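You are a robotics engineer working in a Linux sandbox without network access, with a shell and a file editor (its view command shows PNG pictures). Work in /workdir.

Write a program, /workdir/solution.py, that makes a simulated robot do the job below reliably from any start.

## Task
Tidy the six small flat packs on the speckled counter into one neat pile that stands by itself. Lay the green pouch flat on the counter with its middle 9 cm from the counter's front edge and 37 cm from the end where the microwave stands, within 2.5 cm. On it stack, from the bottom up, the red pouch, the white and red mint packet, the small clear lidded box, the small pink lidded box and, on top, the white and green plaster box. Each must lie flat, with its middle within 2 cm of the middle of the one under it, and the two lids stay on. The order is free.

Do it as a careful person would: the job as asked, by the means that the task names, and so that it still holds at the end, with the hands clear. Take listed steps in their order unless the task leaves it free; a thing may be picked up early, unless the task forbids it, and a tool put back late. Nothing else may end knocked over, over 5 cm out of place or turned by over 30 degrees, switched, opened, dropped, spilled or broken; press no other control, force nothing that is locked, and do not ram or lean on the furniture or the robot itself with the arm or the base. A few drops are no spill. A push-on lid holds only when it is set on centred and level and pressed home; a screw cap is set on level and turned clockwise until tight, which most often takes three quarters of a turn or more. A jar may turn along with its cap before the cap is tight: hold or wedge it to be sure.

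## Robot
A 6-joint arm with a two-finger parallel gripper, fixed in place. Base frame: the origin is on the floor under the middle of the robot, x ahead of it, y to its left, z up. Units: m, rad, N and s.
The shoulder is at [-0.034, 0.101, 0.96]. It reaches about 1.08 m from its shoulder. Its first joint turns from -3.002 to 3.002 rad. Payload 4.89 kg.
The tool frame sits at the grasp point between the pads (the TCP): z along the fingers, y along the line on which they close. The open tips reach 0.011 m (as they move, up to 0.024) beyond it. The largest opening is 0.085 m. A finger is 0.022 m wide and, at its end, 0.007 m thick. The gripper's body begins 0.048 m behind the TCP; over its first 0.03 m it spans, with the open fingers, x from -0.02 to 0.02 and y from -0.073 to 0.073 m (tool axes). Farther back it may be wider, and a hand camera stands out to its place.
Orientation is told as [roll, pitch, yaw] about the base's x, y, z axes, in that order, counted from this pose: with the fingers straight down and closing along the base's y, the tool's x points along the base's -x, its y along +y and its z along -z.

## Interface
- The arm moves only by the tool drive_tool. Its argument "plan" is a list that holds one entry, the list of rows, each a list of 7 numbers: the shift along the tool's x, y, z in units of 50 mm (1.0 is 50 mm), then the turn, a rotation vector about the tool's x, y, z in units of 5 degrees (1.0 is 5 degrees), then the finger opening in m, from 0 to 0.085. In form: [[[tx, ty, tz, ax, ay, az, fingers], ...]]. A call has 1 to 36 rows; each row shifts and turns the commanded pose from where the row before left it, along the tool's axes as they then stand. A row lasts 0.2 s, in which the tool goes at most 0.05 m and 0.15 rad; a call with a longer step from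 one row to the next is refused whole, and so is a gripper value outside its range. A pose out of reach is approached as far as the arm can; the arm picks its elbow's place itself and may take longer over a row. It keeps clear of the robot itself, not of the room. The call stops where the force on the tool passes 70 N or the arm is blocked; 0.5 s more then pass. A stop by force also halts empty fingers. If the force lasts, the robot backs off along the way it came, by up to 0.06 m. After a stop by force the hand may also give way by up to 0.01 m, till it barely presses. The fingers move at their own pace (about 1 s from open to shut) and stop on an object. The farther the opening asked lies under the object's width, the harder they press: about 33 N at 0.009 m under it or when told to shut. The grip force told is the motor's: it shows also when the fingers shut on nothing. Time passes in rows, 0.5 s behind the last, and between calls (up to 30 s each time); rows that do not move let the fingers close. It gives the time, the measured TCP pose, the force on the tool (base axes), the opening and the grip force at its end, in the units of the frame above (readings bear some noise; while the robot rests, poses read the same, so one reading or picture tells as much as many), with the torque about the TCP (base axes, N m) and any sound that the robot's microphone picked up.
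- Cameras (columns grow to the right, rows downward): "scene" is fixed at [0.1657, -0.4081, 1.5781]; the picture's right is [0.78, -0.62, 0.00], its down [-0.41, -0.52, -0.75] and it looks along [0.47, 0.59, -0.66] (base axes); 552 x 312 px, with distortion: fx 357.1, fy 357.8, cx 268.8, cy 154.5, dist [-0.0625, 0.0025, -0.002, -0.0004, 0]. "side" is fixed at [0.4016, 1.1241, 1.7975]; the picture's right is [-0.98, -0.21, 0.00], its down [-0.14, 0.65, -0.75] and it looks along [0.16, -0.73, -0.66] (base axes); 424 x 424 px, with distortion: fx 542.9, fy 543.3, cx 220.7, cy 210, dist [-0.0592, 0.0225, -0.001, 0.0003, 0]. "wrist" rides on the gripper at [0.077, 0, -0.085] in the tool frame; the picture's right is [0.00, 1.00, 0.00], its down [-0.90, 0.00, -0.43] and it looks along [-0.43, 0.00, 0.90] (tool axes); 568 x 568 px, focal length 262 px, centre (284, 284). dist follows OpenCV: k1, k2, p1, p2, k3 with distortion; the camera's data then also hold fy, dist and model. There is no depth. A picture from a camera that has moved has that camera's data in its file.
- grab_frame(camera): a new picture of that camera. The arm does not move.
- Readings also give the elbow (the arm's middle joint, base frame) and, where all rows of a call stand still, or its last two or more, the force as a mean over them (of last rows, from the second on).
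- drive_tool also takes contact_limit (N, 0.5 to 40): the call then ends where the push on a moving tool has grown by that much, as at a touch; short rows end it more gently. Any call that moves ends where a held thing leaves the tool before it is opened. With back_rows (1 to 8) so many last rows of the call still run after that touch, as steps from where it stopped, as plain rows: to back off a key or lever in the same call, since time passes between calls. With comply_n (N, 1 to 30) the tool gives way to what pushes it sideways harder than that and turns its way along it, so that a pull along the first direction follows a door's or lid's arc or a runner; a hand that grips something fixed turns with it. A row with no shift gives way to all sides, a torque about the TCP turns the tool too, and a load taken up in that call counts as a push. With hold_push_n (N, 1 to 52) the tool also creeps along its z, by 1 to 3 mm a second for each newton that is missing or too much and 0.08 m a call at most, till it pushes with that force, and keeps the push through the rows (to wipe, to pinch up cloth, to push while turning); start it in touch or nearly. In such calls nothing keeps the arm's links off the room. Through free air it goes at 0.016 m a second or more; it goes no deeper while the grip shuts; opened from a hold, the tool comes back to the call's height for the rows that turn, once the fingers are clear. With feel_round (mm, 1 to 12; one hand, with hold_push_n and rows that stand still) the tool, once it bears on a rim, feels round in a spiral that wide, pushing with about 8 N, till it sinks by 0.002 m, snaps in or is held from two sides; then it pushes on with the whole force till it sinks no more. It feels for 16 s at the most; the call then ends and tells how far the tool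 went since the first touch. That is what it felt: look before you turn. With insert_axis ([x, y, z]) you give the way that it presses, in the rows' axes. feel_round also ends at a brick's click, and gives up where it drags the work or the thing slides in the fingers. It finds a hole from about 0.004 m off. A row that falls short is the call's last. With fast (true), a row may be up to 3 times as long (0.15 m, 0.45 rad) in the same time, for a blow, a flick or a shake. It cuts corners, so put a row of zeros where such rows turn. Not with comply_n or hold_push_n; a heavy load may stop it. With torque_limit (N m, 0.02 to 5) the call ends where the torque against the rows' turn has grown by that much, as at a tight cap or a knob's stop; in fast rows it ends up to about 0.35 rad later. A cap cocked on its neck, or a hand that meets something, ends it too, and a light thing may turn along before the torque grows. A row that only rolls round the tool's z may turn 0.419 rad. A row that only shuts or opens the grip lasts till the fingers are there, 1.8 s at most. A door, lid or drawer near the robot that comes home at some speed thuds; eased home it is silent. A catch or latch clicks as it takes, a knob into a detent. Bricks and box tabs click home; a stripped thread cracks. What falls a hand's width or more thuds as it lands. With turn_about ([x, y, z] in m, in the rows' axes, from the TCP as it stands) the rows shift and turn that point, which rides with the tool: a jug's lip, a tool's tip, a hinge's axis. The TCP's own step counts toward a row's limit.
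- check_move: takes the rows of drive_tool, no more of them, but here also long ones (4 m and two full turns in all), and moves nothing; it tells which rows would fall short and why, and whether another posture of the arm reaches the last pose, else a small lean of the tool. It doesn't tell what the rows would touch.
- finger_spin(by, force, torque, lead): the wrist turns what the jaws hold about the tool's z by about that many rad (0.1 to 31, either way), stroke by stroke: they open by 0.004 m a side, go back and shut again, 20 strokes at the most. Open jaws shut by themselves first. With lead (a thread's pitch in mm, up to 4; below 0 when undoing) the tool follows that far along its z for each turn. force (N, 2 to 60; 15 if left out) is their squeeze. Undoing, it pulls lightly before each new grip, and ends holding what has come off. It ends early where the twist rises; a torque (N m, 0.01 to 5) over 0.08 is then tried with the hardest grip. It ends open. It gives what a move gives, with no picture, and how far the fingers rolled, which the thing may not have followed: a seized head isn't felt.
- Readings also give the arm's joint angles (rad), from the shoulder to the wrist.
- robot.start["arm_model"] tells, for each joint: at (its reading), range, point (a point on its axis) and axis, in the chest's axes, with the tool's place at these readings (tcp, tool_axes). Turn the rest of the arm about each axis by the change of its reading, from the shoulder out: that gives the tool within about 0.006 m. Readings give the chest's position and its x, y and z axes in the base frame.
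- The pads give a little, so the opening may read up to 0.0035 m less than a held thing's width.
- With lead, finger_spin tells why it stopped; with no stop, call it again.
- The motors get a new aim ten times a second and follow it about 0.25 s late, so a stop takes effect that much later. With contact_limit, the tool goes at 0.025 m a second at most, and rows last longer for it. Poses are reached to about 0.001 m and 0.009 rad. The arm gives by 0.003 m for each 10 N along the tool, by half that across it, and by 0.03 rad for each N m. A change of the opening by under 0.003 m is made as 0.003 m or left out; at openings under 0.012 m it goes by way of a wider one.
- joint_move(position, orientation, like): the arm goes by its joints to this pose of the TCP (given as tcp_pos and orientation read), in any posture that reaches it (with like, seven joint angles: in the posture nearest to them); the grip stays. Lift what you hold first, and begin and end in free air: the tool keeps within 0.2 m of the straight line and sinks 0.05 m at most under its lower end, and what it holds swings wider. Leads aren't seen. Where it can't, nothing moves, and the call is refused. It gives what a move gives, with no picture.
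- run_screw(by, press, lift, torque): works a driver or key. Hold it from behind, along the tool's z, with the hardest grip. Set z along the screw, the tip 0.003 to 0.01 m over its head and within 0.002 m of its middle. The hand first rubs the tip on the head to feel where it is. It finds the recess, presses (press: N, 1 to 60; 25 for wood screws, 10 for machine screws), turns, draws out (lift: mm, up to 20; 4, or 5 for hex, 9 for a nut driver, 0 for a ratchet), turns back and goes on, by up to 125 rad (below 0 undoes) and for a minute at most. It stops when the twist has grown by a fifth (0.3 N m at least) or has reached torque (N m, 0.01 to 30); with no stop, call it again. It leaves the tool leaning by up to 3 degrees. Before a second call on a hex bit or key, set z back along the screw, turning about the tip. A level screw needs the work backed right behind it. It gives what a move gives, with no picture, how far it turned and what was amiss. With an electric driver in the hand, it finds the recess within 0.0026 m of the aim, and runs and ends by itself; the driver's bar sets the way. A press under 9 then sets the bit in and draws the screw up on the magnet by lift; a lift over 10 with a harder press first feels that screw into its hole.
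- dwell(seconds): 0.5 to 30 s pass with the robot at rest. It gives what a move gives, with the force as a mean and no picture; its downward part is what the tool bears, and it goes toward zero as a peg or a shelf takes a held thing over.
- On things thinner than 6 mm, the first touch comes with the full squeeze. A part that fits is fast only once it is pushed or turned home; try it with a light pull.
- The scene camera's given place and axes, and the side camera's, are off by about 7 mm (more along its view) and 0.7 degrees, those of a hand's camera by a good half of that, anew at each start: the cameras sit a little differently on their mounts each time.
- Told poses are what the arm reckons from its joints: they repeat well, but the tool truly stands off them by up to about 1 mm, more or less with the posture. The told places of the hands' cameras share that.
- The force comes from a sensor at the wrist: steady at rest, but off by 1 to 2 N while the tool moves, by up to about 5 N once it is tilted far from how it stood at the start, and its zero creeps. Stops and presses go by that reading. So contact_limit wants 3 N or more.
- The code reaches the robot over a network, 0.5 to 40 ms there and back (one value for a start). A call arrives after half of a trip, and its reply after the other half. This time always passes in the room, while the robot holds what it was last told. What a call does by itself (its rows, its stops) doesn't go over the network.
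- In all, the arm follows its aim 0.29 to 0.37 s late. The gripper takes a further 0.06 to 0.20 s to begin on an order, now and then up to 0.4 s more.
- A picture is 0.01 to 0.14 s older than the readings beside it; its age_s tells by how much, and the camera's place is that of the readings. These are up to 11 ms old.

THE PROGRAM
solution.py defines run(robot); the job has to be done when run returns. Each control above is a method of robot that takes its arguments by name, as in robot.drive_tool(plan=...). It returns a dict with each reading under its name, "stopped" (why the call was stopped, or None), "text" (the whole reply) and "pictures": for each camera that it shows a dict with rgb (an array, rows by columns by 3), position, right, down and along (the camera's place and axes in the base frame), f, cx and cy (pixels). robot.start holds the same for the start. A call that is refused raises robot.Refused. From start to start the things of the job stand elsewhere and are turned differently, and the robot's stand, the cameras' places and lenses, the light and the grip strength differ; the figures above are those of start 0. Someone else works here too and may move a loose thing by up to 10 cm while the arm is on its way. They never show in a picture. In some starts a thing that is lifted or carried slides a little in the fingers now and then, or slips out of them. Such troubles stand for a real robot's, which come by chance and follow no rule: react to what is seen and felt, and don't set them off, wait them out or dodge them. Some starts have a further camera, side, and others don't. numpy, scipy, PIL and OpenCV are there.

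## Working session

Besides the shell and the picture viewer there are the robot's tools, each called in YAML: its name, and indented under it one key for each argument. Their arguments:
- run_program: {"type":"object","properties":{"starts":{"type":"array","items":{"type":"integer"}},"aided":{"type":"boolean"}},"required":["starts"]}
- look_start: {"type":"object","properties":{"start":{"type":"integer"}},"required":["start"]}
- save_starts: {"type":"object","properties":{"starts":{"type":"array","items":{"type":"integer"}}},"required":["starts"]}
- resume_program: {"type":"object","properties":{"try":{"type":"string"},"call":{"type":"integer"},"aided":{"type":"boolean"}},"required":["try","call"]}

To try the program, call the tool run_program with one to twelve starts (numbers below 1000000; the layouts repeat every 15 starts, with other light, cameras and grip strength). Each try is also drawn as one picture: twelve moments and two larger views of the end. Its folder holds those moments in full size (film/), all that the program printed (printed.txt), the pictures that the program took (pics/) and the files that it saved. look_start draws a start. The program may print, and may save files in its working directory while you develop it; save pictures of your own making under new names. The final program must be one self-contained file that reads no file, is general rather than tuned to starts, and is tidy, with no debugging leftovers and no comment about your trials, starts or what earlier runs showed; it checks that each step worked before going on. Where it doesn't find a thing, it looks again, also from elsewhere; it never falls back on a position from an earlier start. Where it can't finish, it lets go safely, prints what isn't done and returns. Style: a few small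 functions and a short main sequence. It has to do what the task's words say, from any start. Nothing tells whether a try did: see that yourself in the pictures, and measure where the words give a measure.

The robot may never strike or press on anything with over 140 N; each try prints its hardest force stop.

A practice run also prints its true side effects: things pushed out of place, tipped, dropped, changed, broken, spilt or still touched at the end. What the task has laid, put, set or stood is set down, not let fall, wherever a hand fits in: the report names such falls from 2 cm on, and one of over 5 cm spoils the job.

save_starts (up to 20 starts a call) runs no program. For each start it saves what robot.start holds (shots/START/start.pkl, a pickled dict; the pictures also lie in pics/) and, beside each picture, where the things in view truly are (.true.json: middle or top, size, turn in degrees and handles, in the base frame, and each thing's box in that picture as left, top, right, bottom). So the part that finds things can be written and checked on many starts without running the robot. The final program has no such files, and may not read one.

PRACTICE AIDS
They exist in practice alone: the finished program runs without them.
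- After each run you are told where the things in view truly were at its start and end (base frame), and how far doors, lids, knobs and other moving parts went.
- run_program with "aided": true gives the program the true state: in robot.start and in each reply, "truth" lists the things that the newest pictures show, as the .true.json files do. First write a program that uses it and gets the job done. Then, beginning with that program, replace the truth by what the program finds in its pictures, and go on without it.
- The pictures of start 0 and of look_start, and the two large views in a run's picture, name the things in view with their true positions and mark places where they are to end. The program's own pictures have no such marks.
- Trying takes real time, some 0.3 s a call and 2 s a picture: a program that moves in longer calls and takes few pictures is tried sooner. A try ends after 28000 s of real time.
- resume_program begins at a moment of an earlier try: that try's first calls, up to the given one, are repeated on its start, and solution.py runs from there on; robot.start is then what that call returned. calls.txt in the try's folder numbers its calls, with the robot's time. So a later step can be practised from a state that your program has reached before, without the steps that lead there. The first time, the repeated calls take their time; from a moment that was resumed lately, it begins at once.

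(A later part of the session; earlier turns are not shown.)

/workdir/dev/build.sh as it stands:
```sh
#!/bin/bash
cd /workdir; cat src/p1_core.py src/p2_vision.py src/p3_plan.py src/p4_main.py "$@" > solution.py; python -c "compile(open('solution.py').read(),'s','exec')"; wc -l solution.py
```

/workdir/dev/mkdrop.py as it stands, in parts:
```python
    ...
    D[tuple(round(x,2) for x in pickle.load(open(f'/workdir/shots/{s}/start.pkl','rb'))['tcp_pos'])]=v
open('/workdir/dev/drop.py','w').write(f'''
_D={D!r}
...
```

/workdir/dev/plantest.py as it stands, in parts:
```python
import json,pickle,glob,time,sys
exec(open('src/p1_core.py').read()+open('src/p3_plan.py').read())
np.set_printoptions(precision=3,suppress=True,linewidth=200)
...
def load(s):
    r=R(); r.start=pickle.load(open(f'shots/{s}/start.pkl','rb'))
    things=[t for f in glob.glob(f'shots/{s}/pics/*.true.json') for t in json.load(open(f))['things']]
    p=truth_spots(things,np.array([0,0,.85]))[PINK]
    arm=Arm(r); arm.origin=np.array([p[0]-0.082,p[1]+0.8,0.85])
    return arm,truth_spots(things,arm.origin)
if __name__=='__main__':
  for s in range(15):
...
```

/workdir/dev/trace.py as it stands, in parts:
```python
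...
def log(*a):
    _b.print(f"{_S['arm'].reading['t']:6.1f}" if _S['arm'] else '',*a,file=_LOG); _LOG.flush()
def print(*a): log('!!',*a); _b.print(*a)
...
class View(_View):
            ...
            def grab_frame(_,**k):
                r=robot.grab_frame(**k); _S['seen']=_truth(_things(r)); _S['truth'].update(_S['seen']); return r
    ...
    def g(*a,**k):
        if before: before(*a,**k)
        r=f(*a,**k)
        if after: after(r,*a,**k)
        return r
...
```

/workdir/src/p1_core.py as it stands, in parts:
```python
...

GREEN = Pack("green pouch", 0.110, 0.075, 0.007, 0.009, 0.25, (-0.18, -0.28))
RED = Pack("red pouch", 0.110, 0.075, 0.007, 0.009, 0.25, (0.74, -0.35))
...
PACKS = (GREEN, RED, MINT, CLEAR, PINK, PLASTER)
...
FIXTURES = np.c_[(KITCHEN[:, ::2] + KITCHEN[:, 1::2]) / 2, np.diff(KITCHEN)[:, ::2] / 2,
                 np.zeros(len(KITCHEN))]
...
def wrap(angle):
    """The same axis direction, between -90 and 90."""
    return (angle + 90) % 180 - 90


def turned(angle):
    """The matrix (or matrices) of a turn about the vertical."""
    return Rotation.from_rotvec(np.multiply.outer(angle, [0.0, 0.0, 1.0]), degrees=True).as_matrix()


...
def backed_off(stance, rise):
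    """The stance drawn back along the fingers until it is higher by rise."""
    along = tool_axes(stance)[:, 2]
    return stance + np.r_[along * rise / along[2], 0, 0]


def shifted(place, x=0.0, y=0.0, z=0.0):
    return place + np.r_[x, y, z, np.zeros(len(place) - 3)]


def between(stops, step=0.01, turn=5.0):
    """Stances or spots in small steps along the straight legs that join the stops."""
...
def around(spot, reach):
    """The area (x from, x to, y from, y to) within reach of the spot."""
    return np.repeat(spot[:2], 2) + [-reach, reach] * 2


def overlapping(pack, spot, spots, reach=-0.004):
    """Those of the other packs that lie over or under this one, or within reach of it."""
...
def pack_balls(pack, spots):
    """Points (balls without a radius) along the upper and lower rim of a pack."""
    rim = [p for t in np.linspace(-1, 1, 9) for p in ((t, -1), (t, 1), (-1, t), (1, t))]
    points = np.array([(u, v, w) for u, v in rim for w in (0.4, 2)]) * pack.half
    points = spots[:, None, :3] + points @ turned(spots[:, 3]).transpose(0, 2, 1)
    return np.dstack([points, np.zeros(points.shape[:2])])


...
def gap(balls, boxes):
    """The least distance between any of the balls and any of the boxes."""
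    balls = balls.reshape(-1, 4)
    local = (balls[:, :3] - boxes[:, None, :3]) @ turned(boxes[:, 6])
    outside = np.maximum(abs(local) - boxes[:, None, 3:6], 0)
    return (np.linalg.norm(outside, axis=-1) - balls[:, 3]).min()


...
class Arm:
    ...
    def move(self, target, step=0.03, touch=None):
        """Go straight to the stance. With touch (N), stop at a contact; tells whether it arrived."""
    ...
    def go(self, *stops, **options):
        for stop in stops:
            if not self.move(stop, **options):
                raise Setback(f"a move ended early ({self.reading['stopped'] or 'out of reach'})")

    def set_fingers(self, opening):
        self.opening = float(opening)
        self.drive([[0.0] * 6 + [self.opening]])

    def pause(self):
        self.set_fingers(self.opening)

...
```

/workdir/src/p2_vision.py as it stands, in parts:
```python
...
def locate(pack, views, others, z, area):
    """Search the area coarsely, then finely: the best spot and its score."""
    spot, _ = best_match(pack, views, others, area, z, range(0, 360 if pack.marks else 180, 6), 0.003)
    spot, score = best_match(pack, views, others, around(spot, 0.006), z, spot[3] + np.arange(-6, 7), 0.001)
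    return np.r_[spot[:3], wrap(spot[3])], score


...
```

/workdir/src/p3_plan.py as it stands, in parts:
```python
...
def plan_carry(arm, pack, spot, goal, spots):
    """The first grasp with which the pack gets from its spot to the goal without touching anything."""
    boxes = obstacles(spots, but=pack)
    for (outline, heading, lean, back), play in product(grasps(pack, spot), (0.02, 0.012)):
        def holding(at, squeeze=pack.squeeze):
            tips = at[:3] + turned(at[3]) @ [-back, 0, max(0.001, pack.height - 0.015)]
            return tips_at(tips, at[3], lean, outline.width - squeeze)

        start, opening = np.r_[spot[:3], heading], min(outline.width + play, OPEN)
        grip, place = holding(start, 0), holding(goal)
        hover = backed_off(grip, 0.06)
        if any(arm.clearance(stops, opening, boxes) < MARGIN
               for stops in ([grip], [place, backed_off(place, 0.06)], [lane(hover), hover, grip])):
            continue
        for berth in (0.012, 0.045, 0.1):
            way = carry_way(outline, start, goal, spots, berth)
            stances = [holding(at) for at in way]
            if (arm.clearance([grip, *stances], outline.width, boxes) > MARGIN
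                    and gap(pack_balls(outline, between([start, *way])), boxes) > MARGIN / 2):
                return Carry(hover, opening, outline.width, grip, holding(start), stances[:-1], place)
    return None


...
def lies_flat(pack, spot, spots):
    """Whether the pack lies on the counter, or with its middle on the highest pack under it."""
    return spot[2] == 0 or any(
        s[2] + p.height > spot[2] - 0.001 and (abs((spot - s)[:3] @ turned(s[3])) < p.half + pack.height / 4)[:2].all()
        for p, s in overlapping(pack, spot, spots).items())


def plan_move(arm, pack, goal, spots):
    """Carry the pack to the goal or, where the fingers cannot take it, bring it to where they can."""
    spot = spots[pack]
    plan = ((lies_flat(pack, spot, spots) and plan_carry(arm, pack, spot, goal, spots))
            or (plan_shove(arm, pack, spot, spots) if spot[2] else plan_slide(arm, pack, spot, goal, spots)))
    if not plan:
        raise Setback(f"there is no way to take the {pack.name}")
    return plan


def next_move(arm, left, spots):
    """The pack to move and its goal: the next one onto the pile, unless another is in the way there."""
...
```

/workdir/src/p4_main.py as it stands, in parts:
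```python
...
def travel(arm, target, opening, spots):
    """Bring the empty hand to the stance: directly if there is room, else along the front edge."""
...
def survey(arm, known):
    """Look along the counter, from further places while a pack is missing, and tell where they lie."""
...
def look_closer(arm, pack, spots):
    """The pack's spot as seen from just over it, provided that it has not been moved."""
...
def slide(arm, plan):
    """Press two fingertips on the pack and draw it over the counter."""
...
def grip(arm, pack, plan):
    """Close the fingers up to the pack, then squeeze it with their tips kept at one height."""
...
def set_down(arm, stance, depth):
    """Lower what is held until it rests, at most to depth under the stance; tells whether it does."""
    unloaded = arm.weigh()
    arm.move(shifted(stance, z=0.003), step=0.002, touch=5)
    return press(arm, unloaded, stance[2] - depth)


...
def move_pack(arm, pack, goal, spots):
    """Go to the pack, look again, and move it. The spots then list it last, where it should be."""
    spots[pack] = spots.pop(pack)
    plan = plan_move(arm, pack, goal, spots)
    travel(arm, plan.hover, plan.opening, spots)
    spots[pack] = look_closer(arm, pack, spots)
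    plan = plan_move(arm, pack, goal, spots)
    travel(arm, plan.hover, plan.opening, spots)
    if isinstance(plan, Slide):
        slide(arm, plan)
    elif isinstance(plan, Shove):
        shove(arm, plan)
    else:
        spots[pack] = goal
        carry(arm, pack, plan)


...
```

```bash
cd /workdir && cut -c1-170 runs/016_start4/log.txt | sed -n 1,20p; grep -n -E " 14(8[5-9]|9[0-2])\.[0-9] s" runs/016_start4/calls.txt; cut -c1-170 runs/016_start3/log.txt | grep -E "stopped|gripped|set down|BAD|TILT"
```

```text
   4.4 edges False [  -7.3 -603.7    1.3] 0.0
   7.3 edges False [  -1.3 -603.4    1.3] 0.0
  10.3 edges False [  -0.3 -403.2    1.3] 0.0
  13.4 edges True [-0.3  3.3  1.3] 0.0
  15.5 edges True [-0.3  3.8  1.3] 0.0
  36.6 edges True [ 0.7  1.3 -0.4] 0.0
  51.1 stock 4 
          green pouch  [  0.065  -0.054   0.    -90.   ] [0.7] err -1 -2 0 0 
          red pouch    [  0.079  -0.199   0.    -90.   ] [0.95] err -0 0 0 0 
          mint packet  [ 0.046 -0.491  0.     1.   ] [0.82] err 1 0 -0 1 
          clear box    [ 0.081 -0.671  0.     0.   ] [0.64] err -0 0 -0 0 
          pink box     [ 0.082 -0.802  0.     0.   ] [0.98] err 1 -1 -0 0 
          plaster box  [  0.213  -0.613   0.    -16.   ] [0.8] err 1 0 -0 1
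  51.1 plan green pouch Carry [  0.065   -0.0479   0.0763 -90.       5.    ] 0.085 0.075
  64.9 closer [  0.067  -0.052   0.    -90.   ] [0.68, 0.68]  err 1 0 0 0
  64.9 plan green pouch Carry [  0.067   -0.0459   0.0763 -90.       5.    ] 0.085 0.075
  77.5    stopped stopped in row 1: the held thing left the tool; the commanded pose is  [  0.0668  -0.0509   0.0204 -90.       5.    ] [-0.4, 0.1, 1.5]
  80.8    stopped stopped in row 1: the held thing left the tool; the commanded pose is  [  0.067   -0.0508   0.0211 -90.       5.    ] [-0.8, 0.0, 0.5]
  86.7 !! Looking again: the fingers did not get hold of the green pouch
 104.1 stock 4 
864:864 1487.3 s drive_tool
865:865 1488.2 s drive_tool
866:866 1488.2 s grab_frame
867:867 1489.8 s drive_tool
 118.6 gripped 0.0675 4.3 [1.1, -0.2, 0.5]
 170.2    stopped stopped in row 1: the held thing left the tool; the commanded pose is  [ 0.088  -0.2196  0.0258  0.      5.    ] [0.3, -0.3, 0.5]
 171.6    stopped stopped in row 1: the held thing left the tool; the commanded pose is  [ 0.088  -0.2196  0.0266  0.      5.    ] [0.0, -0.3, 0.0]
 175.8 gripped 0.0679 3.8 [0.5, -0.2, -0.4]
 191.2 set down True [-0.  -0.3  0.6] [0.1, 0.1, 2.8] 0.0675
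 241.8    stopped stopped in row 1: the held thing left the tool; the commanded pose is  [  0.0979  -0.2271   0.0193 -90.       5.    ] [-0.8, 0.3, 1.1]
 243.6    stopped stopped in row 1: the held thing left the tool; the commanded pose is  [  0.0978  -0.227    0.0198 -90.       5.    ] [-0.3, 0.2, 2.5]
 243.6 gripped 0.0694 4.7 [-0.3, 0.2, 2.5]
 245.0    stopped stopped in row 3: the held thing left the tool; the commanded pose is  [  0.0978  -0.2267   0.0342 -90.       5.    ] [0.2, -0.2, -0.7]
 247.8 !! Looking again: a move ended early (stopped in row 3: the held thing left the tool; the commanded pose is now the measured one)
 296.6 gripped 0.0671 4.7 [0.4, 0.3, 0.3]
 352.0    stopped stopped in row 1: the held thing left the tool; the commanded pose is  [ 0.0903 -0.3437  0.0263  0.      5.    ] [-0.7, -0.2, 0.3]
 355.5 gripped 0.0671 2.2 [-0.5, -0.1, 1.8]
 367.3 set down True [-0.1 -0.2  2.5] [-0.1, 0.0, 4.0] 0.0679
 462.5 gripped 0.0605 18.3 [-0.2, 0.1, -0.4]
 511.9 gripped 0.0601 18.6 [-0.9, 0.5, 0.4]
 526.5 set down True [ 0.2 -0.5 -1.5] [-0.6, 1.2, 3.3] 0.0601
 573.3 gripped 0.078 18.3 [-0.9, 0.6, -0.3]
          clear box    [ 0.08  -0.447  0.    -2.   ] [0.69, 0.2, 0.11, 0.68, 0.65, 0.67] err 2 1 -8 -2 TILT 12.0 BAD
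 618.1 closer [ 0.082 -0.446  0.    -4.   ] [0.62, 0.62]  err 4 2 -8 -4 TILT 12.0 BAD
 674.1 gripped 0.0784 17.6 [-0.6, -0.1, -0.4]
 690.1 set down True [-0.3 -0.1 -2. ] [-0.7, 1.1, 2.0] 0.078
 735.3 gripped 0.0729 17.8 [-0.8, -0.3, -0.2]
 784.2 gripped 0.0733 18.5 [-1.4, 0.2, -0.1]
 798.1 set down True [-0.2 -0.2 -1.5] [-0.6, 0.4, 2.2] 0.0733
 844.0 gripped 0.0597 10.0 [-1.3, 0.3, 0.7]
 892.6 gripped 0.0597 10.7 [-1.6, -0.3, -0.3]
 906.5 set down True [-0.   0.1 -1.3] [-0.4, -0.1, 2.9] 0.0597
```

```bash
cd /workdir && for r in runs/00[3-9]* runs/010*; do echo "== $r"; grep -i -E "grip|width|squeez" $r/printed.txt | head -14 | cut -c1-200; done; sed -n 860,868p runs/016_start4/calls.txt
```

```text
== runs/003_start0
== runs/004_start13
== runs/005_start1
   at grip [-0.0002  0.0007  0.0003  0.      0.    ] [-0.5, 0.5, -0.7]
   gripped 0.0703 2.5 [0.2, 0.5, 2.3]
SETBACK no grip t: 56.5 [  0.0965  -0.0915   0.0178 -90.       5.    ] 0.0703
   at grip [0.0007 0.0005 0.0001 0.     0.    ] [-0.1, 0.4, -0.3]
   gripped 0.0703 3.6 [0.4, 0.4, 1.8]
SETBACK no grip t: 97.1 [  0.0977  -0.0917   0.0181 -90.       5.    ] 0.0703
   at grip [ 0.0005  0.0004 -0.0001  0.      0.    ] [0.2, -0.1, 0.0]
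   gripped 0.0708 3.9 [0.3, 0.2, 2.6]
SETBACK no grip t: 137.3 [  0.0987  -0.0917   0.0178 -90.       5.    ] 0.0708
   at grip [-0.0001 -0.0004 -0.0004  0.      0.    ] [0.2, 0.3, -0.1]
   gripped 0.0703 3.0 [-0.1, -0.4, 3.6]
SETBACK no grip t: 178.2 [  0.099   -0.0924   0.0179 -90.       5.    ] 0.0703
   at grip [ 0.0001  0.0001 -0.0003  0.      0.    ] [0.2, 0.6, -0.3]
   gripped 0.0708 3.8 [-0.5, 0.2, 2.7]
== runs/006_start4
== runs/007_start1
   at grip [0.     0.0008 0.0002 0.     0.    ] [0.5, 0.3, -0.3]
   gripped 0.0712 3.0 [-0.5, -0.2, 4.4]
   at grip [ 0.0001 -0.0002  0.0006  0.      0.    ] [0.4, 0.7, -0.1]
   gripped 0.0725 10.3 [0.1, 0.0, -0.4]
== runs/008_start4
== runs/009_start1
   at grip [ 0.0002 -0.0001  0.0001  0.      0.    ] [0.4, 0.8, -0.5]
   gripped 0.0619 15.0 [-2.2, -0.2, 7.4]
   at grip [ 0.0001  0.0007 -0.0001  0.      0.    ] [0.2, 0.7, -0.7]
   gripped 0.068 4.5 [0.2, 0.8, 2.0]
   at grip [ 0.      0.0002 -0.0001  0.      0.    ] [0.1, -0.1, 0.5]
   gripped 0.0676 5.1 [0.1, -0.1, 2.3]
   at grip [ 0.0009  0.0007 -0.0004 -0.      0.    ] [0.3, -0.8, -0.3]
   gripped 0.0601 17.7 [0.2, -1.1, 0.1]
   at grip [ 0.0004  0.0005 -0.0004 -0.      0.    ] [-0.3, -0.1, -0.8]
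   gripped 0.0779 17.6 [-0.8, 0.0, -0.1]
   at grip [ 0.0001  0.0001 -0.0011 -0.      0.    ] [0.4, 0.4, 0.0]
   gripped 0.0729 17.1 [0.6, 0.4, 0.3]
   at grip [-0.      0.0012 -0.0002 -0.      0.    ] [-1.4, 0.1, 0.5]
   gripped 0.0592 16.2 [-0.7, 0.5, 1.0]
== runs/010_start4
860 1470.5 s grab_frame
861 1472.8 s drive_tool
862 1473.7 s drive_tool
863 1473.7 s grab_frame
864 1487.3 s drive_tool
865 1488.2 s drive_tool
866 1488.2 s grab_frame
867 1489.8 s drive_tool
868 1493.7 s drive_tool
```

```bash
cd /workdir && python - <<'EOF'
import json,glob
for f in glob.glob('shots/0/pics/*.true.json')[:1]:
    d=json.load(open(f))
    for t in d['things']:
        if any(k in t['name'] for k in ('pouch','mint','plaster','food')): print(t)
EOF
grep -h -E "gripped 0.06[6-9]" runs/01[3-6]*/log.txt | awk '{print $3,$4}' | sort | uniq -c | sort -k3 -n | head -70 | tr '\n' ';'; echo; grep -c "stopped in row 1: the held" runs/01[1-6]*/log.txt; grep -h "did not get hold" runs/01[1-6]*/printed.txt
```

```text
{'name': 'kelp pouch', 'centre': [0.661, 0.512, 0.853], 'size': [0.075, 0.11, 0.007], 'yaw': 180.0, 'tilt': 0, 'foot_top_z': [0.85, 0.857], 'box': [277, 373, 340, 406]}
{'name': 'chilli pouch', 'centre': [0.653, 0.357, 0.853], 'size': [0.075, 0.11, 0.007], 'yaw': 180.0, 'tilt': 0, 'foot_top_z': [0.85, 0.857], 'box': [186, 370, 253, 404]}
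{'name': 'mint packet', 'centre': [0.596, 0.11, 0.854], 'size': [0.06, 0.1, 0.008], 'yaw': 90.0, 'tilt': 0, 'foot_top_z': [0.85, 0.858], 'box': [37, 335, 96, 390]}
{'name': 'food box', 'centre': [0.62, -0.07, 0.864], 'size': [0.085, 0.07, 0.028], 'yaw': 180.0, 'tilt': 0, 'foot_top_z': [0.85, 0.878]}
{'name': 'food box', 'centre': [0.62, -0.2, 0.861], 'size': [0.075, 0.065, 0.022], 'yaw': 180.0, 'tilt': 0, 'foot_top_z': [0.85, 0.872]}
{'name': 'food box lid', 'centre': [0.62, -0.07, 0.882], 'size': [0.093, 0.078, 0.008], 'yaw': 180.0, 'tilt': 0, 'foot_top_z': [0.878, 0.886]}
{'name': 'plaster box', 'centre': [0.741, 0.013, 0.859], 'size': [0.06, 0.075, 0.018], 'yaw': 45.0, 'tilt': 0, 'foot_top_z': [0.85, 0.868], 'box': [20, 405, 69, 431]}
{'name': 'food box lid', 'centre': [0.62, -0.2, 0.876], 'size': [0.083, 0.073, 0.008], 'yaw': 180.0, 'tilt': 0, 'foot_top_z': [0.872, 0.88]}
      1 0.0671 2.2;      1 0.0675 3.4;      2 0.0679 3.5;      1 0.068 3.6;      1 0.0679 3.7;      1 0.0679 3.8;      1 0.068 3.8;      1 0.0677 3.9;      1 0.0679 3.9;      1 0.0675 4.1;      2 0.0679 4.1;      1 0.0673 4.2;      1 0.0677 4.2;      1 0.068 4.2;      2 0.0675 4.2;      1 0.0675 4.3;      1 0.0679 4.3;      1 0.068 4.3;      2 0.0677 4.3;      1 0.0671 4.4;      2 0.068 4.4;      4 0.0675 4.4;      1 0.0679 4.5;      1 0.0675 4.6;      1 0.0671 4.7;      1 0.0675 4.7;      1 0.0694 4.7;      1 0.0677 4.8;      1 0.0677 5.0;
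runs/011_start0/log.txt:0
runs/011_start2/log.txt:0
runs/011_start3/log.txt:0
runs/011_start4/log.txt:0
runs/011_start5/log.txt:0
runs/011_start6/log.txt:0
runs/012_start10/log.txt:0
runs/012_start11/log.txt:0
runs/012_start12/log.txt:0
runs/012_start13/log.txt:0
runs/012_start14/log.txt:0
runs/012_start16/log.txt:0
runs/012_start7/log.txt:0
runs/012_start8/log.txt:0
runs/012_start9/log.txt:0
runs/013_start0/log.txt:0
runs/013_start10/log.txt:0
runs/013_start4/log.txt:1
runs/013_start7/log.txt:0
runs/014_start0/log.txt:0
runs/014_start3/log.txt:1
runs/014_start4/log.txt:2
runs/014_start8/log.txt:0
runs/016_start0/log.txt:0
runs/016_start3/log.txt:5
runs/016_start4/log.txt:7
runs/016_start8/log.txt:0
Looking again: the fingers did not get hold of the green pouch
```

```bash
cd /workdir && head -30 runs/009_start1/printed.txt | cut -c1-200; ls runs/009_start1 runs/007_start1; grep -n -i -E "squeeze|def grip" -A1 runs/009_start1/solution.py | head -50; head -30 runs/007_start1/printed.txt | cut -c1-200
```

```text
green pouch [  0.097  -0.093   0.    -90.   ] Carry [  0.097   -0.0868   0.0781 -90.       5.    ] t 41.5
green pouch [  0.097  -0.093   0.    -90.   ] Carry [  0.097   -0.0868   0.0781 -90.       5.    ] t 51.3
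   at grip [ 0.0002 -0.0001  0.0001  0.      0.    ] [0.4, 0.8, -0.5]
   gripped 0.0619 15.0 [-2.2, -0.2, 7.4]
SETBACK a move ended early (stopped in row 2: the held thing left the tool; the commanded pose is now the measured one) t: 62.0 [  0.0968  -0.0919   0.0233 -90.       5.    ] 0.0693
green pouch [  0.097  -0.094   0.    -90.   ] Carry [  0.097   -0.0878   0.0781 -90.       5.    ] t 85.6
green pouch [  0.097  -0.094   0.    -90.   ] Carry [  0.097   -0.0878   0.0781 -90.       5.    ] t 95.6
   at grip [ 0.0001  0.0007 -0.0001  0.      0.    ] [0.2, 0.7, -0.7]
   gripped 0.068 4.5 [0.2, 0.8, 2.0]
   in hand [  1.4   0.6 -19.8] 0.0 0.0676 4.0
   in hand [  1.3   0.1 -19.6] 0.0 0.0676 4.2
   set down [ 0.0008 -0.      0.0007 -0.      0.    ] [-0.8, -0.4, 0.1] stopped in row 23: the force on the tool changed by as much 
   placed [ 0.001 -0.     0.     0.   ]
red pouch [  0.108  -0.248   0.    -90.   ] Slide [ 0.0966 -0.248   0.0782  0.     10.    ] t 124.9
red pouch [  0.108  -0.248   0.    -90.   ] Slide [ 0.0966 -0.248   0.0782  0.     10.    ] t 131.7
   press depth 0.0007 [-0.4, 0.1, 2.0]
   slid [1.2, -0.2, 4.0]
   lag [0.002 0.    0.    0.   ]
red pouch [  0.08   -0.248   0.    -90.   ] Carry [  0.08    -0.2418   0.0781 -90.       5.    ] t 144.4
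red pouch [  0.08   -0.248   0.    -90.   ] Carry [  0.08    -0.2418   0.0781 -90.       5.    ] t 150.1
   at grip [ 0.      0.0002 -0.0001  0.      0.    ] [0.1, -0.1, 0.5]
   gripped 0.0676 5.1 [0.1, -0.1, 2.3]
   in hand [  0.    0.  -19.7] 0.0 0.0672 4.6
   in hand [ -0.6  -0.3 -20.2] 0.0 0.0672 4.8
   set down [-0.0004 -0.      0.0006 -0.      0.    ] [0.4, 0.5, 0.7] stopped in row 17: the force on the tool changed by as much 
   placed [-0.002 -0.    -0.001  0.   ]
mint packet [ 0.141 -0.486  0.     0.   ] Slide [ 0.1034 -0.486   0.0829  0.     30.    ] t 175.9
mint packet [ 0.141 -0.486  0.     0.   ] Slide [ 0.1034 -0.486   0.0829  0.     30.    ] t 182.7
   press depth 0.0005 [-2.1, -0.5, 2.5]
   slid [0.2, -0.5, 5.9]
runs/007_start1:
calls.txt
film
film.png
pics
printed.txt
shots.pkl
solution.py

runs/009_start1:
calls.txt
film
film.png
pics
printed.txt
shots.pkl
solution.py
20:class Pack(namedtuple("Pack", "name length width height squeeze")):
21-    """A pack's outer size, and how far under its width the fingers are told to close."""
--
280:            return tips_at(tips, at[3], lean, outline.width - pack.squeeze / 2)
281-
--
383:    arm.set_fingers(plan.span-pack.squeeze); arm.drive([[0.]*6+[arm.opening]]*2)
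384-    print('   gripped',arm.reading['grip_width'],arm.reading['grip_force'],arm.reading['force'])
green pouch [  0.097  -0.093   0.    -90.   ] Carry [  0.097   -0.0868   0.0781 -90.       5.    ] t 39.3
green pouch [  0.097  -0.093   0.    -90.   ] Carry [  0.097   -0.0868   0.0781 -90.       5.    ] t 49.1
   at grip [0.     0.0008 0.0002 0.     0.    ] [0.5, 0.3, -0.3]
   gripped 0.0712 3.0 [-0.5, -0.2, 4.4]
   in hand [  2.1   0.4 -19.6] 0.0 0.0676 4.4
   in hand [  1.5  -0.8 -19.4] 0.0 0.0676 3.9
   set down [ 0.0001  0.0003  0.0007 -0.      0.    ] [-0.4, -1.1, 0.4] stopped in row 22: the force on the tool changed by as much 
   placed [ 0.001 -0.     0.     0.   ]
red pouch [  0.108  -0.248   0.    -90.   ] Slide [ 0.0966 -0.248   0.0782  0.     10.    ] t 77.8
red pouch [  0.108  -0.248   0.    -90.   ] Slide [ 0.0966 -0.248   0.0782  0.     10.    ] t 81.5
   press depth 0.0006 [-0.4, 0.4, 2.1]
   slid [0.3, -1.3, 4.1]
   lag [0.002 0.    0.    0.   ]
red pouch [  0.08   -0.248   0.    -90.   ] Carry [  0.08    -0.2418   0.0781 -90.       5.    ] t 94.2
red pouch [  0.08   -0.248   0.    -90.   ] Carry [  0.08    -0.2418   0.0781 -90.       5.    ] t 99.9
   at grip [ 0.0001 -0.0002  0.0006  0.      0.    ] [0.4, 0.7, -0.1]
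   gripped 0.0725 10.3 [0.1, 0.0, -0.4]
   in hand [  1.   -0.1 -19.9] 0.0 0.0655 6.3
   in hand [  0.3  -0.1 -20.2] 0.0 0.0655 6.3
   set down [ 0.0001  0.0001  0.0009 -0.      0.    ] [0.1, 0.1, 0.2] stopped in row 17: the force on the tool changed by as much 
   placed [-0.    -0.    -0.001  0.   ]
mint packet [ 0.141 -0.486  0.     0.   ] Slide [ 0.1212 -0.486   0.082   0.     10.    ] t 124.6
mint packet [ 0.141 -0.486  0.     0.   ] Slide [ 0.1212 -0.486   0.082   0.     10.    ] t 128.2
SETBACK a move ended early (stopped in row 2: the force on the tool changed by as much as was asked; the commanded pose now lies on the row's line, as far along as the tool got) t: 132.1 [ 0.124  -0.4
mint packet [ 0.141 -0.486  0.     0.   ] Slide [ 0.1212 -0.486   0.082   0.     10.    ] t 155.4
mint packet [ 0.141 -0.486  0.     0.   ] Slide [ 0.1212 -0.486   0.082   0.     10.    ] t 160.2
SETBACK a move ended early (stopped in row 1: the force on the tool changed by as much as was asked; the commanded pose now lies on the row's line, as far along as the tool got) t: 163.6 [ 0.1229 -0.4
mint packet [ 0.141 -0.486  0.     0.   ] Slide [ 0.1212 -0.486   0.082   0.     10.    ] t 186.4
mint packet [ 0.141 -0.486  0.     0.   ] Slide [ 0.1212 -0.486   0.082   0.     10.    ] t 191.2
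SETBACK a move ended early (stopped in row 2: the force on the tool changed by as much as was asked; the commanded pose now lies on the row's line, as far along as the tool got) t: 195.0 [ 0.1241 -0.4
```

```bash
cd /workdir && cat > dev/probe.py <<'EOF'

def rd(arm,tag): log('    ',tag,arm.reading['grip_width'],arm.reading['grip_force'],arm.reading['force'][2],'STOP' if arm.reading['stopped'] else '')
def stack(arm):
    spots=survey(arm,{})
    for pack,squeezes in ((GREEN,(0.009,0.009,0.009,0.012,0.012,0.012)),(RED,(0.012,0.012,0.016,0.016,0.016,0.016))):
        for k,sq in enumerate(squeezes):
            P=pack._replace(squeeze=sq); sp={(P if p==pack else p):s for p,s in spots.items()}
            for _ in range(2):
                plan=plan_move(arm,P,pack.goal,sp); travel(arm,plan.hover,plan.opening,sp)
                if _==0: sp[P]=spots[pack]=locate(pack,[View(arm)],{},0,around(sp[P],0.11))[0]
            if not isinstance(plan,Carry):
                slide(arm,plan); continue
            log('GRIP',pack.name,sq)
            arm.go(backed_off(plan.grip, pack.height / 2 + 0.008), touch=8)
            arm.go(plan.grip, step=0.003, touch=6); arm.move(plan.grip)
            arm.set_fingers(plan.span); rd(arm,'span')
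            arm.opening=plan.span-sq; arm.move(plan.squeeze); rd(arm,'squeeze')
            for _ in range(4): arm.pause(); rd(arm,'wait')
            arm.move(shifted(plan.squeeze,z=0.015),step=0.005); rd(arm,'up')
            arm.pause(); rd(arm,'up')
            if k in (0,5):
                cv2.imwrite(f'g_{pack.name[:3]}{k}.png',arm.robot.grab_frame(camera='wrist')['pictures']['wrist']['rgb'][:,:,::-1])
            set_down(arm,plan.squeeze,0.003); arm.set_fingers(plan.opening); arm.move(backed_off(arm.stance,0.05))
    return []
EOF
dev/build.sh dev/probe.py dev/trace.py
```

```text
972 solution.py
```

run_program:
  starts: [4,3]
  aided: true

```text
start 4: the program ran to its end; ended at 381 s after 329 calls; force stops 0; side effects: none; picture: runs/017_start4/film.png
truly, at the start (base frame, m): kelp pouch middle [0.705, 0.549, 0.853], turned 180.0 degrees; kitchen counter top [0.738, -0.6, 0.85], turned -90.0 degrees; chilli pouch middle [0.718, 0.402, 0.853], turned 180.0 degrees; mint packet middle [0.684, 0.11, 0.854], turned 90.0 degrees; food box middle [0.72, -0.07, 0.864], turned 180.0 degrees; food box middle [0.72, -0.2, 0.861], turned 180.0 degrees; food box lid middle [0.72, -0.07, 0.882], turned 180.0 degrees; plaster box middle [0.851, -0.012, 0.859], turned -107.0 degrees; food box lid middle [0.72, -0.2, 0.876], turned 180.0 degrees; air fryer temperature dial middle [0.916, -0.095, 1.08], turned to 0.0 degrees (shut 0.0, open 270.0); microwave time dial middle [0.821, 0.141, 1.007], turned to -0.0 degrees (shut 0.0, open 330.0); air fryer timer dial middle [0.916, -0.185, 1.08], turned to 0.0 degrees (shut 0.0, open 270.0); microwave start button middle [0.83, 0.119, 0.899], slid to -0.0 (shut 0.0, open 0.002); microwave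 stop button middle [0.83, 0.163, 0.899], slid to -0.0 (shut 0.0, open 0.002); toaster cancel button middle [0.703, -0.355, 0.888], slid to -0.0 (shut 0.0, open 0.002); toaster lever middle [0.809, -0.385, 0.976], slid to -0.0 (shut 0.0, open 0.076)
truly, at the end (base frame, m): kelp pouch middle [0.712, 0.55, 0.853], turned 180.0 degrees; kitchen counter top [0.738, -0.6, 0.85], turned -90.0 degrees; chilli pouch middle [0.723, 0.403, 0.853], turned 180.0 degrees; mint packet middle [0.684, 0.11, 0.854], turned 90.0 degrees; food box middle [0.72, -0.07, 0.864], turned 180.0 degrees; food box middle [0.72, -0.2, 0.861], turned 180.0 degrees; food box lid middle [0.72, -0.07, 0.882], turned 180.0 degrees; plaster box middle [0.851, -0.012, 0.859], turned -107.0 degrees; food box lid middle [0.72, -0.2, 0.876], turned 180.0 degrees; microwave door middle [0.846, 0.386, 1.001], turned to 0.0 degrees (shut 0.0, open 100.0); counter first drawer middle [0.845, 0.45, 0.724], slid to 0.0 (shut 0.0, open 0.37); microwave stop button middle [0.83, 0.163, 0.899], slid to -0.0 (shut 0.0, open 0.002); microwave time dial middle [0.821, 0.141, 1.007], turned to -0.0 degrees (shut 0.0, open 330.0); microwave turntable middle [1.027, 0.377, 0.898], turned to 0.0 degrees (shut 0.0, open 90.0); counter second drawer middle [0.845, 0.15, 0.724], slid to 0.0 (shut 0.0, open 0.37); kimchi fridge dial middle [0.612, 0.75, 0.74], turned to 0.0 degrees (shut 0.0, open 90.0)
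truly, parts that move: air fryer temperature dial turns from 0 (shut) to 270 (open) degrees: 0 at the start, 0 to 0 on the way, 0 at the end; microwave time dial turns from 0 (shut) to 330 (open) degrees: -0 at the start, -0 to -0 on the way, -0 at the end; air fryer timer dial turns from 0 (shut) to 270 (open) degrees: 0 at the start, 0 to 0 on the way, 0 at the end; microwave start button slides from 0 (shut) to 2 (open) mm: -0 at the start, -0 to -0 on the way, -0 at the end; microwave stop button slides from 0 (shut) to 2 (open) mm: -0 at the start, -0 to -0 on the way, -0 at the end; toaster cancel button slides from 0 (shut) to 2 (open) mm: -0 at the start, -0 to -0 on the way, -0 at the end; toaster lever slides from 0 (shut) to 76 (open) mm: -0 at the start, -0 to -0 on the way, -0 at the end; air fryer basket slides from 0 (shut) to 195 (open) mm: 0 at the start, 0 to 0 on the way, 0 at the end
The pile is complete.

start 3: the program ran to its end; ended at 375 s after 309 calls; force stops 0; side effects: none; picture: runs/017_start3/film.png
truly, at the start (base frame, m): kelp pouch middle [0.659, 0.459, 0.853], turned 180.0 degrees; kitchen counter top [0.638, -0.65, 0.85], turned -90.0 degrees; chilli pouch middle [0.636, 0.323, 0.853], turned 180.0 degrees; mint packet middle [0.597, -0.025, 0.854], turned 90.0 degrees; food box middle [0.62, -0.12, 0.864], turned 180.0 degrees; food box middle [0.62, -0.25, 0.861], turned 180.0 degrees; food box lid middle [0.62, -0.12, 0.882], turned 180.0 degrees; plaster box middle [0.742, -0.1, 0.859], turned 35.0 degrees; food box lid middle [0.62, -0.25, 0.876], turned 180.0 degrees; microwave door middle [0.746, 0.336, 1.001], turned to 0.0 degrees (shut 0.0, open 100.0)
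truly, at the end (base frame, m): kelp pouch middle [0.634, 0.459, 0.853], turned 180.0 degrees; kitchen counter top [0.638, -0.65, 0.85], turned -90.0 degrees; chilli pouch middle [0.644, 0.322, 0.853], turned 180.0 degrees; mint packet middle [0.597, -0.025, 0.854], turned 90.0 degrees; food box middle [0.62, -0.12, 0.864], turned 180.0 degrees; food box middle [0.62, -0.25, 0.861], turned 180.0 degrees; food box lid middle [0.62, -0.12, 0.882], turned 180.0 degrees; plaster box middle [0.742, -0.1, 0.859], turned 35.0 degrees; food box lid middle [0.62, -0.25, 0.876], turned 180.0 degrees; microwave door middle [0.746, 0.336, 1.001], turned to 0.0 degrees (shut 0.0, open 100.0); counter first drawer middle [0.745, 0.4, 0.724], slid to 0.0 (shut 0.0, open 0.37); microwave stop button middle [0.73, 0.113, 0.899], slid to -0.0 (shut 0.0, open 0.002); microwave time dial middle [0.721, 0.091, 1.007], turned to -0.0 degrees (shut 0.0, open 330.0); microwave start button middle [0.73, 0.069, 0.899], slid to -0.0 (shut 0.0, open 0.002); microwave turntable middle [0.927, 0.327, 0.898], turned to 0.0 degrees (shut 0.0, open 90.0); counter second drawer middle [0.745, 0.1, 0.724], slid to 0.0 (shut 0.0, open 0.37)
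truly, parts that move: microwave door turns from 0 (shut) to 100 (open) degrees: 0 at the start, 0 to 0 on the way, 0 at the end; microwave time dial turns from 0 (shut) to 330 (open) degrees: -0 at the start, -0 to -0 on the way, -0 at the end; microwave stop button slides from 0 (shut) to 2 (open) mm: -0 at the start, -0 to -0 on the way, -0 at the end; microwave turntable turns from 0 (shut) to 90 (open) degrees: 0 at the start, 0 to 0 on the way, 0 at the end; counter first drawer slides from 0 (shut) to 370 (open) mm: 0 at the start, 0 to 0 on the way, 0 at the end; microwave start button slides from 0 (shut) to 2 (open) mm: -0 at the start, -0 to -0 on the way, -0 at the end; kimchi fridge dial turns from 0 (shut) to 90 (open) degrees: 0 at the start, 0 to 0 on the way, 0 at the end; counter second drawer slides from 0 (shut) to 370 (open) mm: 0 at the start, 0 to 0 on the way, 0 at the end
The pile is complete.
```

```bash
cd /workdir && for s in 4 3; do grep -E "GRIP|span|squeeze|wait|up " runs/017_start$s/log.txt | awk '/GRIP/{printf "\n%s %s: ",$3,$5; next}{printf "%s/%s/%s%s  ",$3*1000,$4,$5,$6}'; echo; done; python - <<'EOF'
import cv2,numpy as np
I=[cv2.imread(f'/workdir/runs/017_start4/g_{n}.png')[200:568,84:484] for n in ('gre0','gre5','red5')]
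cv2.imwrite('/workdir/v/g.png',np.hstack(I))
EOF
```

```text
green 0.009: 75.3/0.0/-0.1  69.8/0.0/0.1  66.3/11.7/2.4  69.8/2.5/-0.1STOP  69.4/0.0/0.4  70.6/11.8/-0.4STOP  67.1/0.7/-0.2STOP  65.9/0.1/-0.1  
green 0.009: 75.3/0.0/0.2  67.5/4.4/0.9  67.5/4.5/1.1  67.5/4.1/1.2  67.5/4.2/1.2  67.5/4.3/1.0  67.5/4.2/-0.6  67.5/4.4/-0.6  
green 0.009: 75.3/0.0/-0.2  62.8/11.9/2.5  66.7/0.4/0.3  69.4/0.1/0.1  67.5/4.0/-0.4  67.5/4.3/-0.1  67.5/4.3/-0.5  67.5/4.2/-0.7  
green 0.012: 75.3/0.0/0.0  65.1/6.7/-1.0  65.1/6.5/-0.8  65.1/6.8/-0.8  65.1/6.9/-0.9  65.1/7.0/-1.0  65.1/6.7/-0.6  65.1/6.4/-0.8  
green 0.012: 75.3/0.0/0.6  65.1/6.1/-0.2  65.1/6.3/-0.2  65.1/5.9/-0.4  65.1/5.8/-0.1  65.1/6.5/-0.3  65.1/6.2/-0.5  65.1/6.4/-0.2  
green 0.012: 75.3/0.1/0.4  65.1/5.5/-0.3  65.1/6.5/-0.2  65.1/6.3/-0.2  65.1/6.4/-0.4  65.1/7.0/-0.2  65.1/6.7/-0.8  65.1/6.6/-0.8  
red 0.012: 75.3/0.1/0.6  65.1/6.3/-0.6  65.5/6.2/-0.7  65.5/6.5/-0.6  65.5/5.8/-0.4  65.5/6.3/-0.7  65.5/6.2/-0.7  65.5/6.0/-1.0  
red 0.012: 75.3/0.0/0.4  65.5/5.0/-0.5  65.5/6.1/-0.4  65.5/6.0/-0.5  65.5/6.1/-0.6  65.5/5.8/-0.4  65.5/6.3/-1.1  65.5/5.5/-1.1  
red 0.016: 75.3/0.0/0.4  62.4/11.2/0.1  62.4/11.3/0.3  62.4/11.1/0.2  62.4/10.7/0.3  62.4/10.8/0.0  62.4/10.7/-0.7  62.4/10.2/-0.8  
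red 0.016: 75.3/0.1/-0.1  62.8/10.8/3.2  62.8/11.6/3.3  62.8/11.5/3.2  62.8/10.7/3.3  62.8/11.3/3.2  62.4/11.0/-0.4  62.4/10.5/-0.5  
red 0.016: 75.3/0.0/0.2  62.8/10.2/-0.5  62.8/10.7/-0.4  62.8/10.0/-0.4  62.8/10.4/-0.4  62.8/9.9/-0.4  62.8/10.0/-0.7  62.8/10.0/-0.5  
red 0.016: 75.3/0.1/0.4  62.8/10.2/0.1  62.8/9.8/0.0  62.8/10.2/0.1  62.8/10.5/0.1  62.8/9.8/0.1  62.8/10.1/-0.7  62.8/10.3/-0.8  

green 0.009: 75.3/0.0/0.9  69.4/0.3/0.2  65.5/0.1/0.2  68.3/0.1/0.1  65.9/12.3/2.4  66.7/7.1/0.6  67.9/3.7/-0.7  67.9/4.0/-0.8  
green 0.009: 75.3/0.4/0.6  67.5/4.1/-0.4  67.5/3.8/-0.1  67.5/4.2/-0.3  67.5/3.7/0.2  67.5/4.4/0.0  67.5/4.2/-0.5  67.5/4.3/-0.8  
green 0.012: 75.3/0.0/0.3  65.5/5.2/-1.6  65.5/5.9/-1.1  65.5/5.9/-1.4  65.5/5.6/-1.2  65.5/5.7/-1.1  65.5/5.6/-1.0  65.5/5.5/-1.3  
green 0.012: 75.3/0.1/0.7  65.1/6.3/0.7  65.1/7.1/1.0  65.1/6.4/1.1  65.1/7.1/0.5  65.1/6.2/0.9  65.1/6.4/-0.8  65.1/6.1/-0.9  
green 0.012: 75.3/0.1/0.3  65.5/4.9/-0.7  65.1/7.1/-0.4  65.1/6.4/-0.6  65.1/5.9/-0.3  65.1/7.0/-1.0  65.1/6.2/-1.1  65.1/6.3/-0.8  
red 0.012: 74.9/0.1/-0.3  65.1/7.0/1.0  65.1/7.0/-0.2  65.1/6.5/0.0  65.1/5.9/-0.1  65.1/6.3/-0.4  65.1/5.8/-0.4  65.1/6.0/-0.3  
red 0.012: 75.3/0.1/-0.2  65.5/5.6/-0.3  65.5/5.9/-0.3  65.5/5.9/-0.2  65.5/6.2/-0.4  65.5/5.8/-0.4  65.5/5.8/-0.5  65.5/6.4/-1.0  
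red 0.016: 75.3/0.0/-0.2  62.8/10.4/-0.2  62.8/9.9/-0.5  62.8/10.0/-0.4  62.8/10.0/-0.2  62.8/10.2/-0.5  62.8/9.8/-0.1  62.8/9.6/-0.3  
red 0.016: 75.3/0.2/-0.4  62.8/9.2/-0.4  62.8/8.8/-0.6  62.8/9.8/-0.4  62.8/10.0/-0.5  62.8/10.1/-0.8  62.8/9.5/-0.8  62.8/10.0/-0.8  
red 0.016: 75.3/0.1/0.3  62.8/9.4/-0.6  62.8/9.9/-0.7  62.8/10.0/-0.9  62.8/9.7/-0.7  62.8/9.7/-1.1  62.8/9.4/-1.0  62.8/10.0/-1.1  
red 0.016: 75.3/0.0/-0.6  62.8/9.5/-0.2  62.8/9.9/-0.5  62.8/9.5/-0.7  62.8/9.8/-0.4  62.8/10.3/-0.5  62.8/9.4/-0.8  62.8/10.1/-0.6  
```

View /workdir/v/g.png

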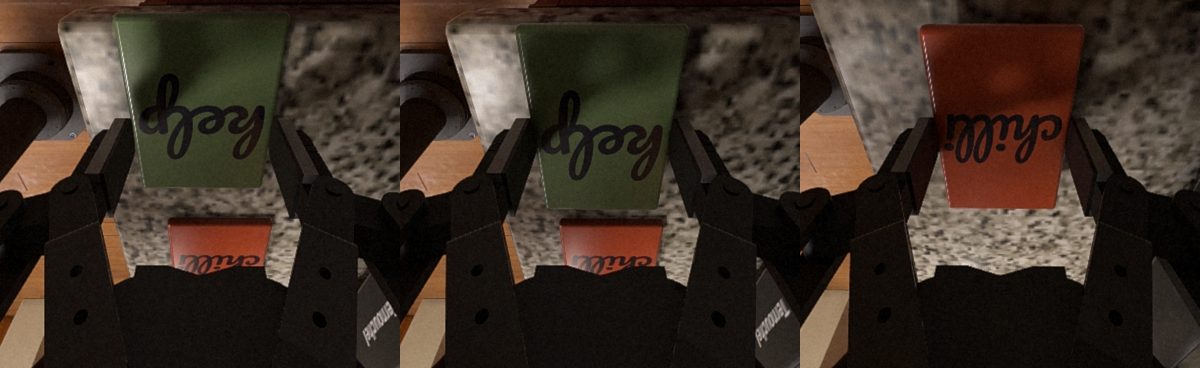

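```bash
cd /workdir && python - <<'EOF'
def sub(f,a,b,n=1):
    s=open(f).read(); assert s.count(a)==n,(f,a,s.count(a)); open(f,'w').write(s.replace(a,b))
sub('src/p1_core.py','0.007, 0.009, 0.25','0.007, 0.013, 0.25',2)
f='src/p3_plan.py'
sub(f,'between([start, *way])','between(way)')
sub(f,'''    plan = ((lies_flat(pack, spot, spots) and plan_carry(arm, pack, spot, goal, spots))
''','''    foot = spot if lies_flat(pack, spot, spots) else shifted(spot, z=-spot[2])
    plan = (plan_carry(arm, pack, foot, goal, spots)
''')
f='src/p4_main.py'
sub(f,'''    travel(arm, plan.hover, plan.opening, spots)
    spots[pack] = look_closer(arm, pack, spots)
    plan = plan_move(arm, pack, goal, spots)
''','''    if not isinstance(plan, Shove):
        travel(arm, plan.hover, plan.opening, spots)
        spots[pack] = look_closer(arm, pack, spots)
        plan = plan_move(arm, pack, goal, spots)
''')
EOF
cat > dev/mc.py <<'EOF'
import sys; sys.path.insert(0,'/workdir/dev')
from plantest import *
import collections
def settle(pack,spot,spots):
    z=max((s[2]+p.height for p,s in overlapping(pack,spot,spots).items()),default=0); return np.r_[spot[:2],z,wrap(spot[3])]
def solve(arm,pack,spots):
    spots=dict(spots); hist=[]
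    for _ in range(8):
        left=PACKS[PACKS.index(pack):]
        try:
            q,goal=next_move(arm,list(left),spots); p=plan_move(arm,q,goal,spots)
        except Setback as e: return hist+['FAIL '+str(e)+str(spots[pack])]
        hist.append(type(p).__name__+('' if q==pack else ':'+q.name))
        if isinstance(p,Carry):
            if q==pack: return hist
            spots[q]=goal
        elif isinstance(p,Slide):
            t=p.end[3]-p.start[3]; s=spots[q]
            spots[q]=np.r_[p.end[:2]-(turned(t)@(p.start[:3]-s[:3]))[:2],0,wrap(s[3]+t)]
        else:
            d=(p.end-p.start)[:2]; L=np.linalg.norm(d); d/=L; s=spots[q].copy(); hist[-1]+=f'{L-0.015-q.height/2:.2f}'
            while overlapping(q,s,spots,0): s[:2]+=0.001*d
            s[2]=0; spots[q]=s
    return hist+['FAIL loop']
def flatten(arm,pack,spots):
    for _ in range(3):
        p=plan_move(arm,pack,pack.goal,spots)
        if isinstance(p,Carry): return p
        t=p.end[3]-p.start[3]; s=spots[pack]
        spots[pack]=np.r_[p.end[:2]-(turned(t)@(p.start[:3]-s[:3]))[:2],0,wrap(s[3]+t)]
if __name__=='__main__':
  rng=np.random.default_rng(int(sys.argv[2])); C=collections.Counter()
  for s in range(int(sys.argv[2]),15,2):
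    arm,spots=load(s)
    for pack in PACKS:
        if sys.argv[1]=='move':
            n=0
            while n<8:
                a=rng.uniform(0,7); r=rng.uniform(0.03,0.1); t=spots[pack]+[r*np.cos(a),r*np.sin(a),0,0]
                B=pack_balls(pack,t[None])
                if overlapping(pack,t,spots,0.003) or gap(B,FIXTURES)<0.003 or B[...,0].min()<0 or B[...,1].max()>0: continue
                n+=1; t0=time.time(); h=solve(arm,pack,spots|{pack:t}); C[' '.join(x[:5] for x in h)]+=1
                if 'FAIL' in h[-1] or time.time()-t0>8: print(s,pack.name,t,h,round(time.time()-t0),flush=True)
        else:
            p=flatten(arm,pack,spots); turn=90*(p.span!=pack.width)
            for st in between(p.way,0.015,20):
                t=np.r_[st[:2]+(turned(st[3])@turned(-p.grip[3])@(spots[pack]-p.squeeze[:4])[:3])[:2],0,st[3]-turn]
                if not overlapping(pack,t,spots,0.03): continue
                t=settle(pack,t,spots); t0=time.time(); h=solve(arm,pack,spots|{pack:t}); C[' '.join(x[:5] for x in h)]+=1
                if 'FAIL' in h[-1] or time.time()-t0>8 or any(x.startswith('Shove') and float(x[5:9])>0.065 for x in h): print(s,pack.name,t,h,round(time.time()-t0),flush=True)
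        spots[pack]=pack.goal
  print(C)
EOF
(timeout 550 python dev/mc.py drop 0 > /tmp/a0 2>&1 & timeout 550 python dev/mc.py drop 1 > /tmp/a1 2>&1; wait); cat /tmp/a0 /tmp/a1 | cut -c1-220
```

```text
2 mint packet [ 0.09  -0.457  0.018  0.   ] ['Shove0.09', 'Carry'] 0
2 mint packet [ 0.09  -0.442  0.018  0.   ] ['Shove0.10', 'Carry'] 0
2 mint packet [ 0.09  -0.428  0.018  0.   ] ['FAIL there is no way to take the mint packet[ 0.09  -0.428  0.018  0.   ]'] 0
2 mint packet [ 0.09  -0.413  0.018  0.   ] ['FAIL there is no way to take the mint packet[ 0.09  -0.413  0.018  0.   ]'] 0
2 pink box [ 0.084 -0.471  0.018  0.   ] ['FAIL there is no way to take the pink box[ 0.084 -0.471  0.018  0.   ]'] 0
2 pink box [ 0.085 -0.457  0.018  0.   ] ['FAIL there is no way to take the pink box[ 0.085 -0.457  0.018  0.   ]'] 0
2 pink box [ 0.086 -0.428  0.058  0.   ] ['FAIL there is no way to take the pink box[ 0.086 -0.428  0.058  0.   ]'] 0
Counter({'Carry': 365, 'Slide Carry': 77, 'Shove Slide Carry': 75, 'FAIL ': 5, 'Shove Carry': 4})
5 mint packet [ 0.118 -0.713  0.036  0.   ] ['Shove0.07', 'Carry'] 0
5 mint packet [ 0.104 -0.713  0.036  0.   ] ['Shove0.09', 'Carry'] 0
5 mint packet [ 0.09  -0.713  0.036  0.   ] ['Shove0.10', 'Carry'] 0
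5 mint packet [ 0.09  -0.713  0.036  0.   ] ['Shove0.10', 'Carry'] 0
Counter({'Carry': 318, 'Slide Carry': 75, 'Shove Slide Carry': 69, 'Shove Carry': 6})
```

```bash
cd /workdir && (timeout 570 python dev/mc.py move 0 > /tmp/a0 2>&1 & timeout 570 python dev/mc.py move 1 > /tmp/a1 2>&1; wait); cat /tmp/a0 /tmp/a1 | sed 's/there is no way to take the.*\]'"'"'/noway/' | cut -c1-200
```

```text
0 green pouch [  0.201  -0.14    0.    -90.   ] ['FAIL noway] 1
6 red pouch [  0.204  -0.229   0.    -90.   ] ['FAIL noway] 0
8 green pouch [  0.21  -0.06   0.   -90.  ] ['FAIL noway] 0
8 green pouch [  0.209  -0.055   0.    -90.   ] ['FAIL noway] 0
8 plaster box [  0.322  -0.562   0.    -11.   ] ['FAIL noway] 0
8 plaster box [  0.318  -0.567   0.    -11.   ] ['FAIL noway] 0
12 green pouch [  0.252  -0.083   0.    -90.   ] ['FAIL noway] 0
12 red pouch [  0.214  -0.231   0.    -90.   ] ['FAIL noway] 0
14 red pouch [  0.222  -0.192   0.    -90.   ] ['FAIL noway] 0
Counter({'Carry': 253, 'Slide Carry': 122, 'FAIL ': 9})
1 red pouch [  0.206  -0.274   0.    -90.   ] ['FAIL noway] 0
1 mint packet [ 0.213 -0.487  0.     0.   ] ['FAIL noway] 0
3 green pouch [  0.18   -0.135   0.    -90.   ] ['FAIL noway] 0
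5 mint packet [ 0.269 -0.719  0.     0.   ] ['FAIL noway] 1
5 mint packet [ 0.272 -0.687  0.     0.   ] ['FAIL noway] 1
5 mint packet [ 0.278 -0.689  0.     0.   ] ['FAIL noway] 1
7 green pouch [  0.21   -0.114   0.    -90.   ] ['FAIL noway] 0
7 green pouch [  0.212  -0.098   0.    -90.   ] ['FAIL noway] 0
7 green pouch [  0.226  -0.095   0.    -90.   ] ['FAIL noway] 0
7 red pouch [  0.215  -0.266   0.    -90.   ] ['FAIL noway] 0
13 plaster box [  0.34   -0.566   0.    -90.   ] ['FAIL noway] 0
Counter({'Carry': 223, 'Slide Carry': 102, 'FAIL ': 11})
```

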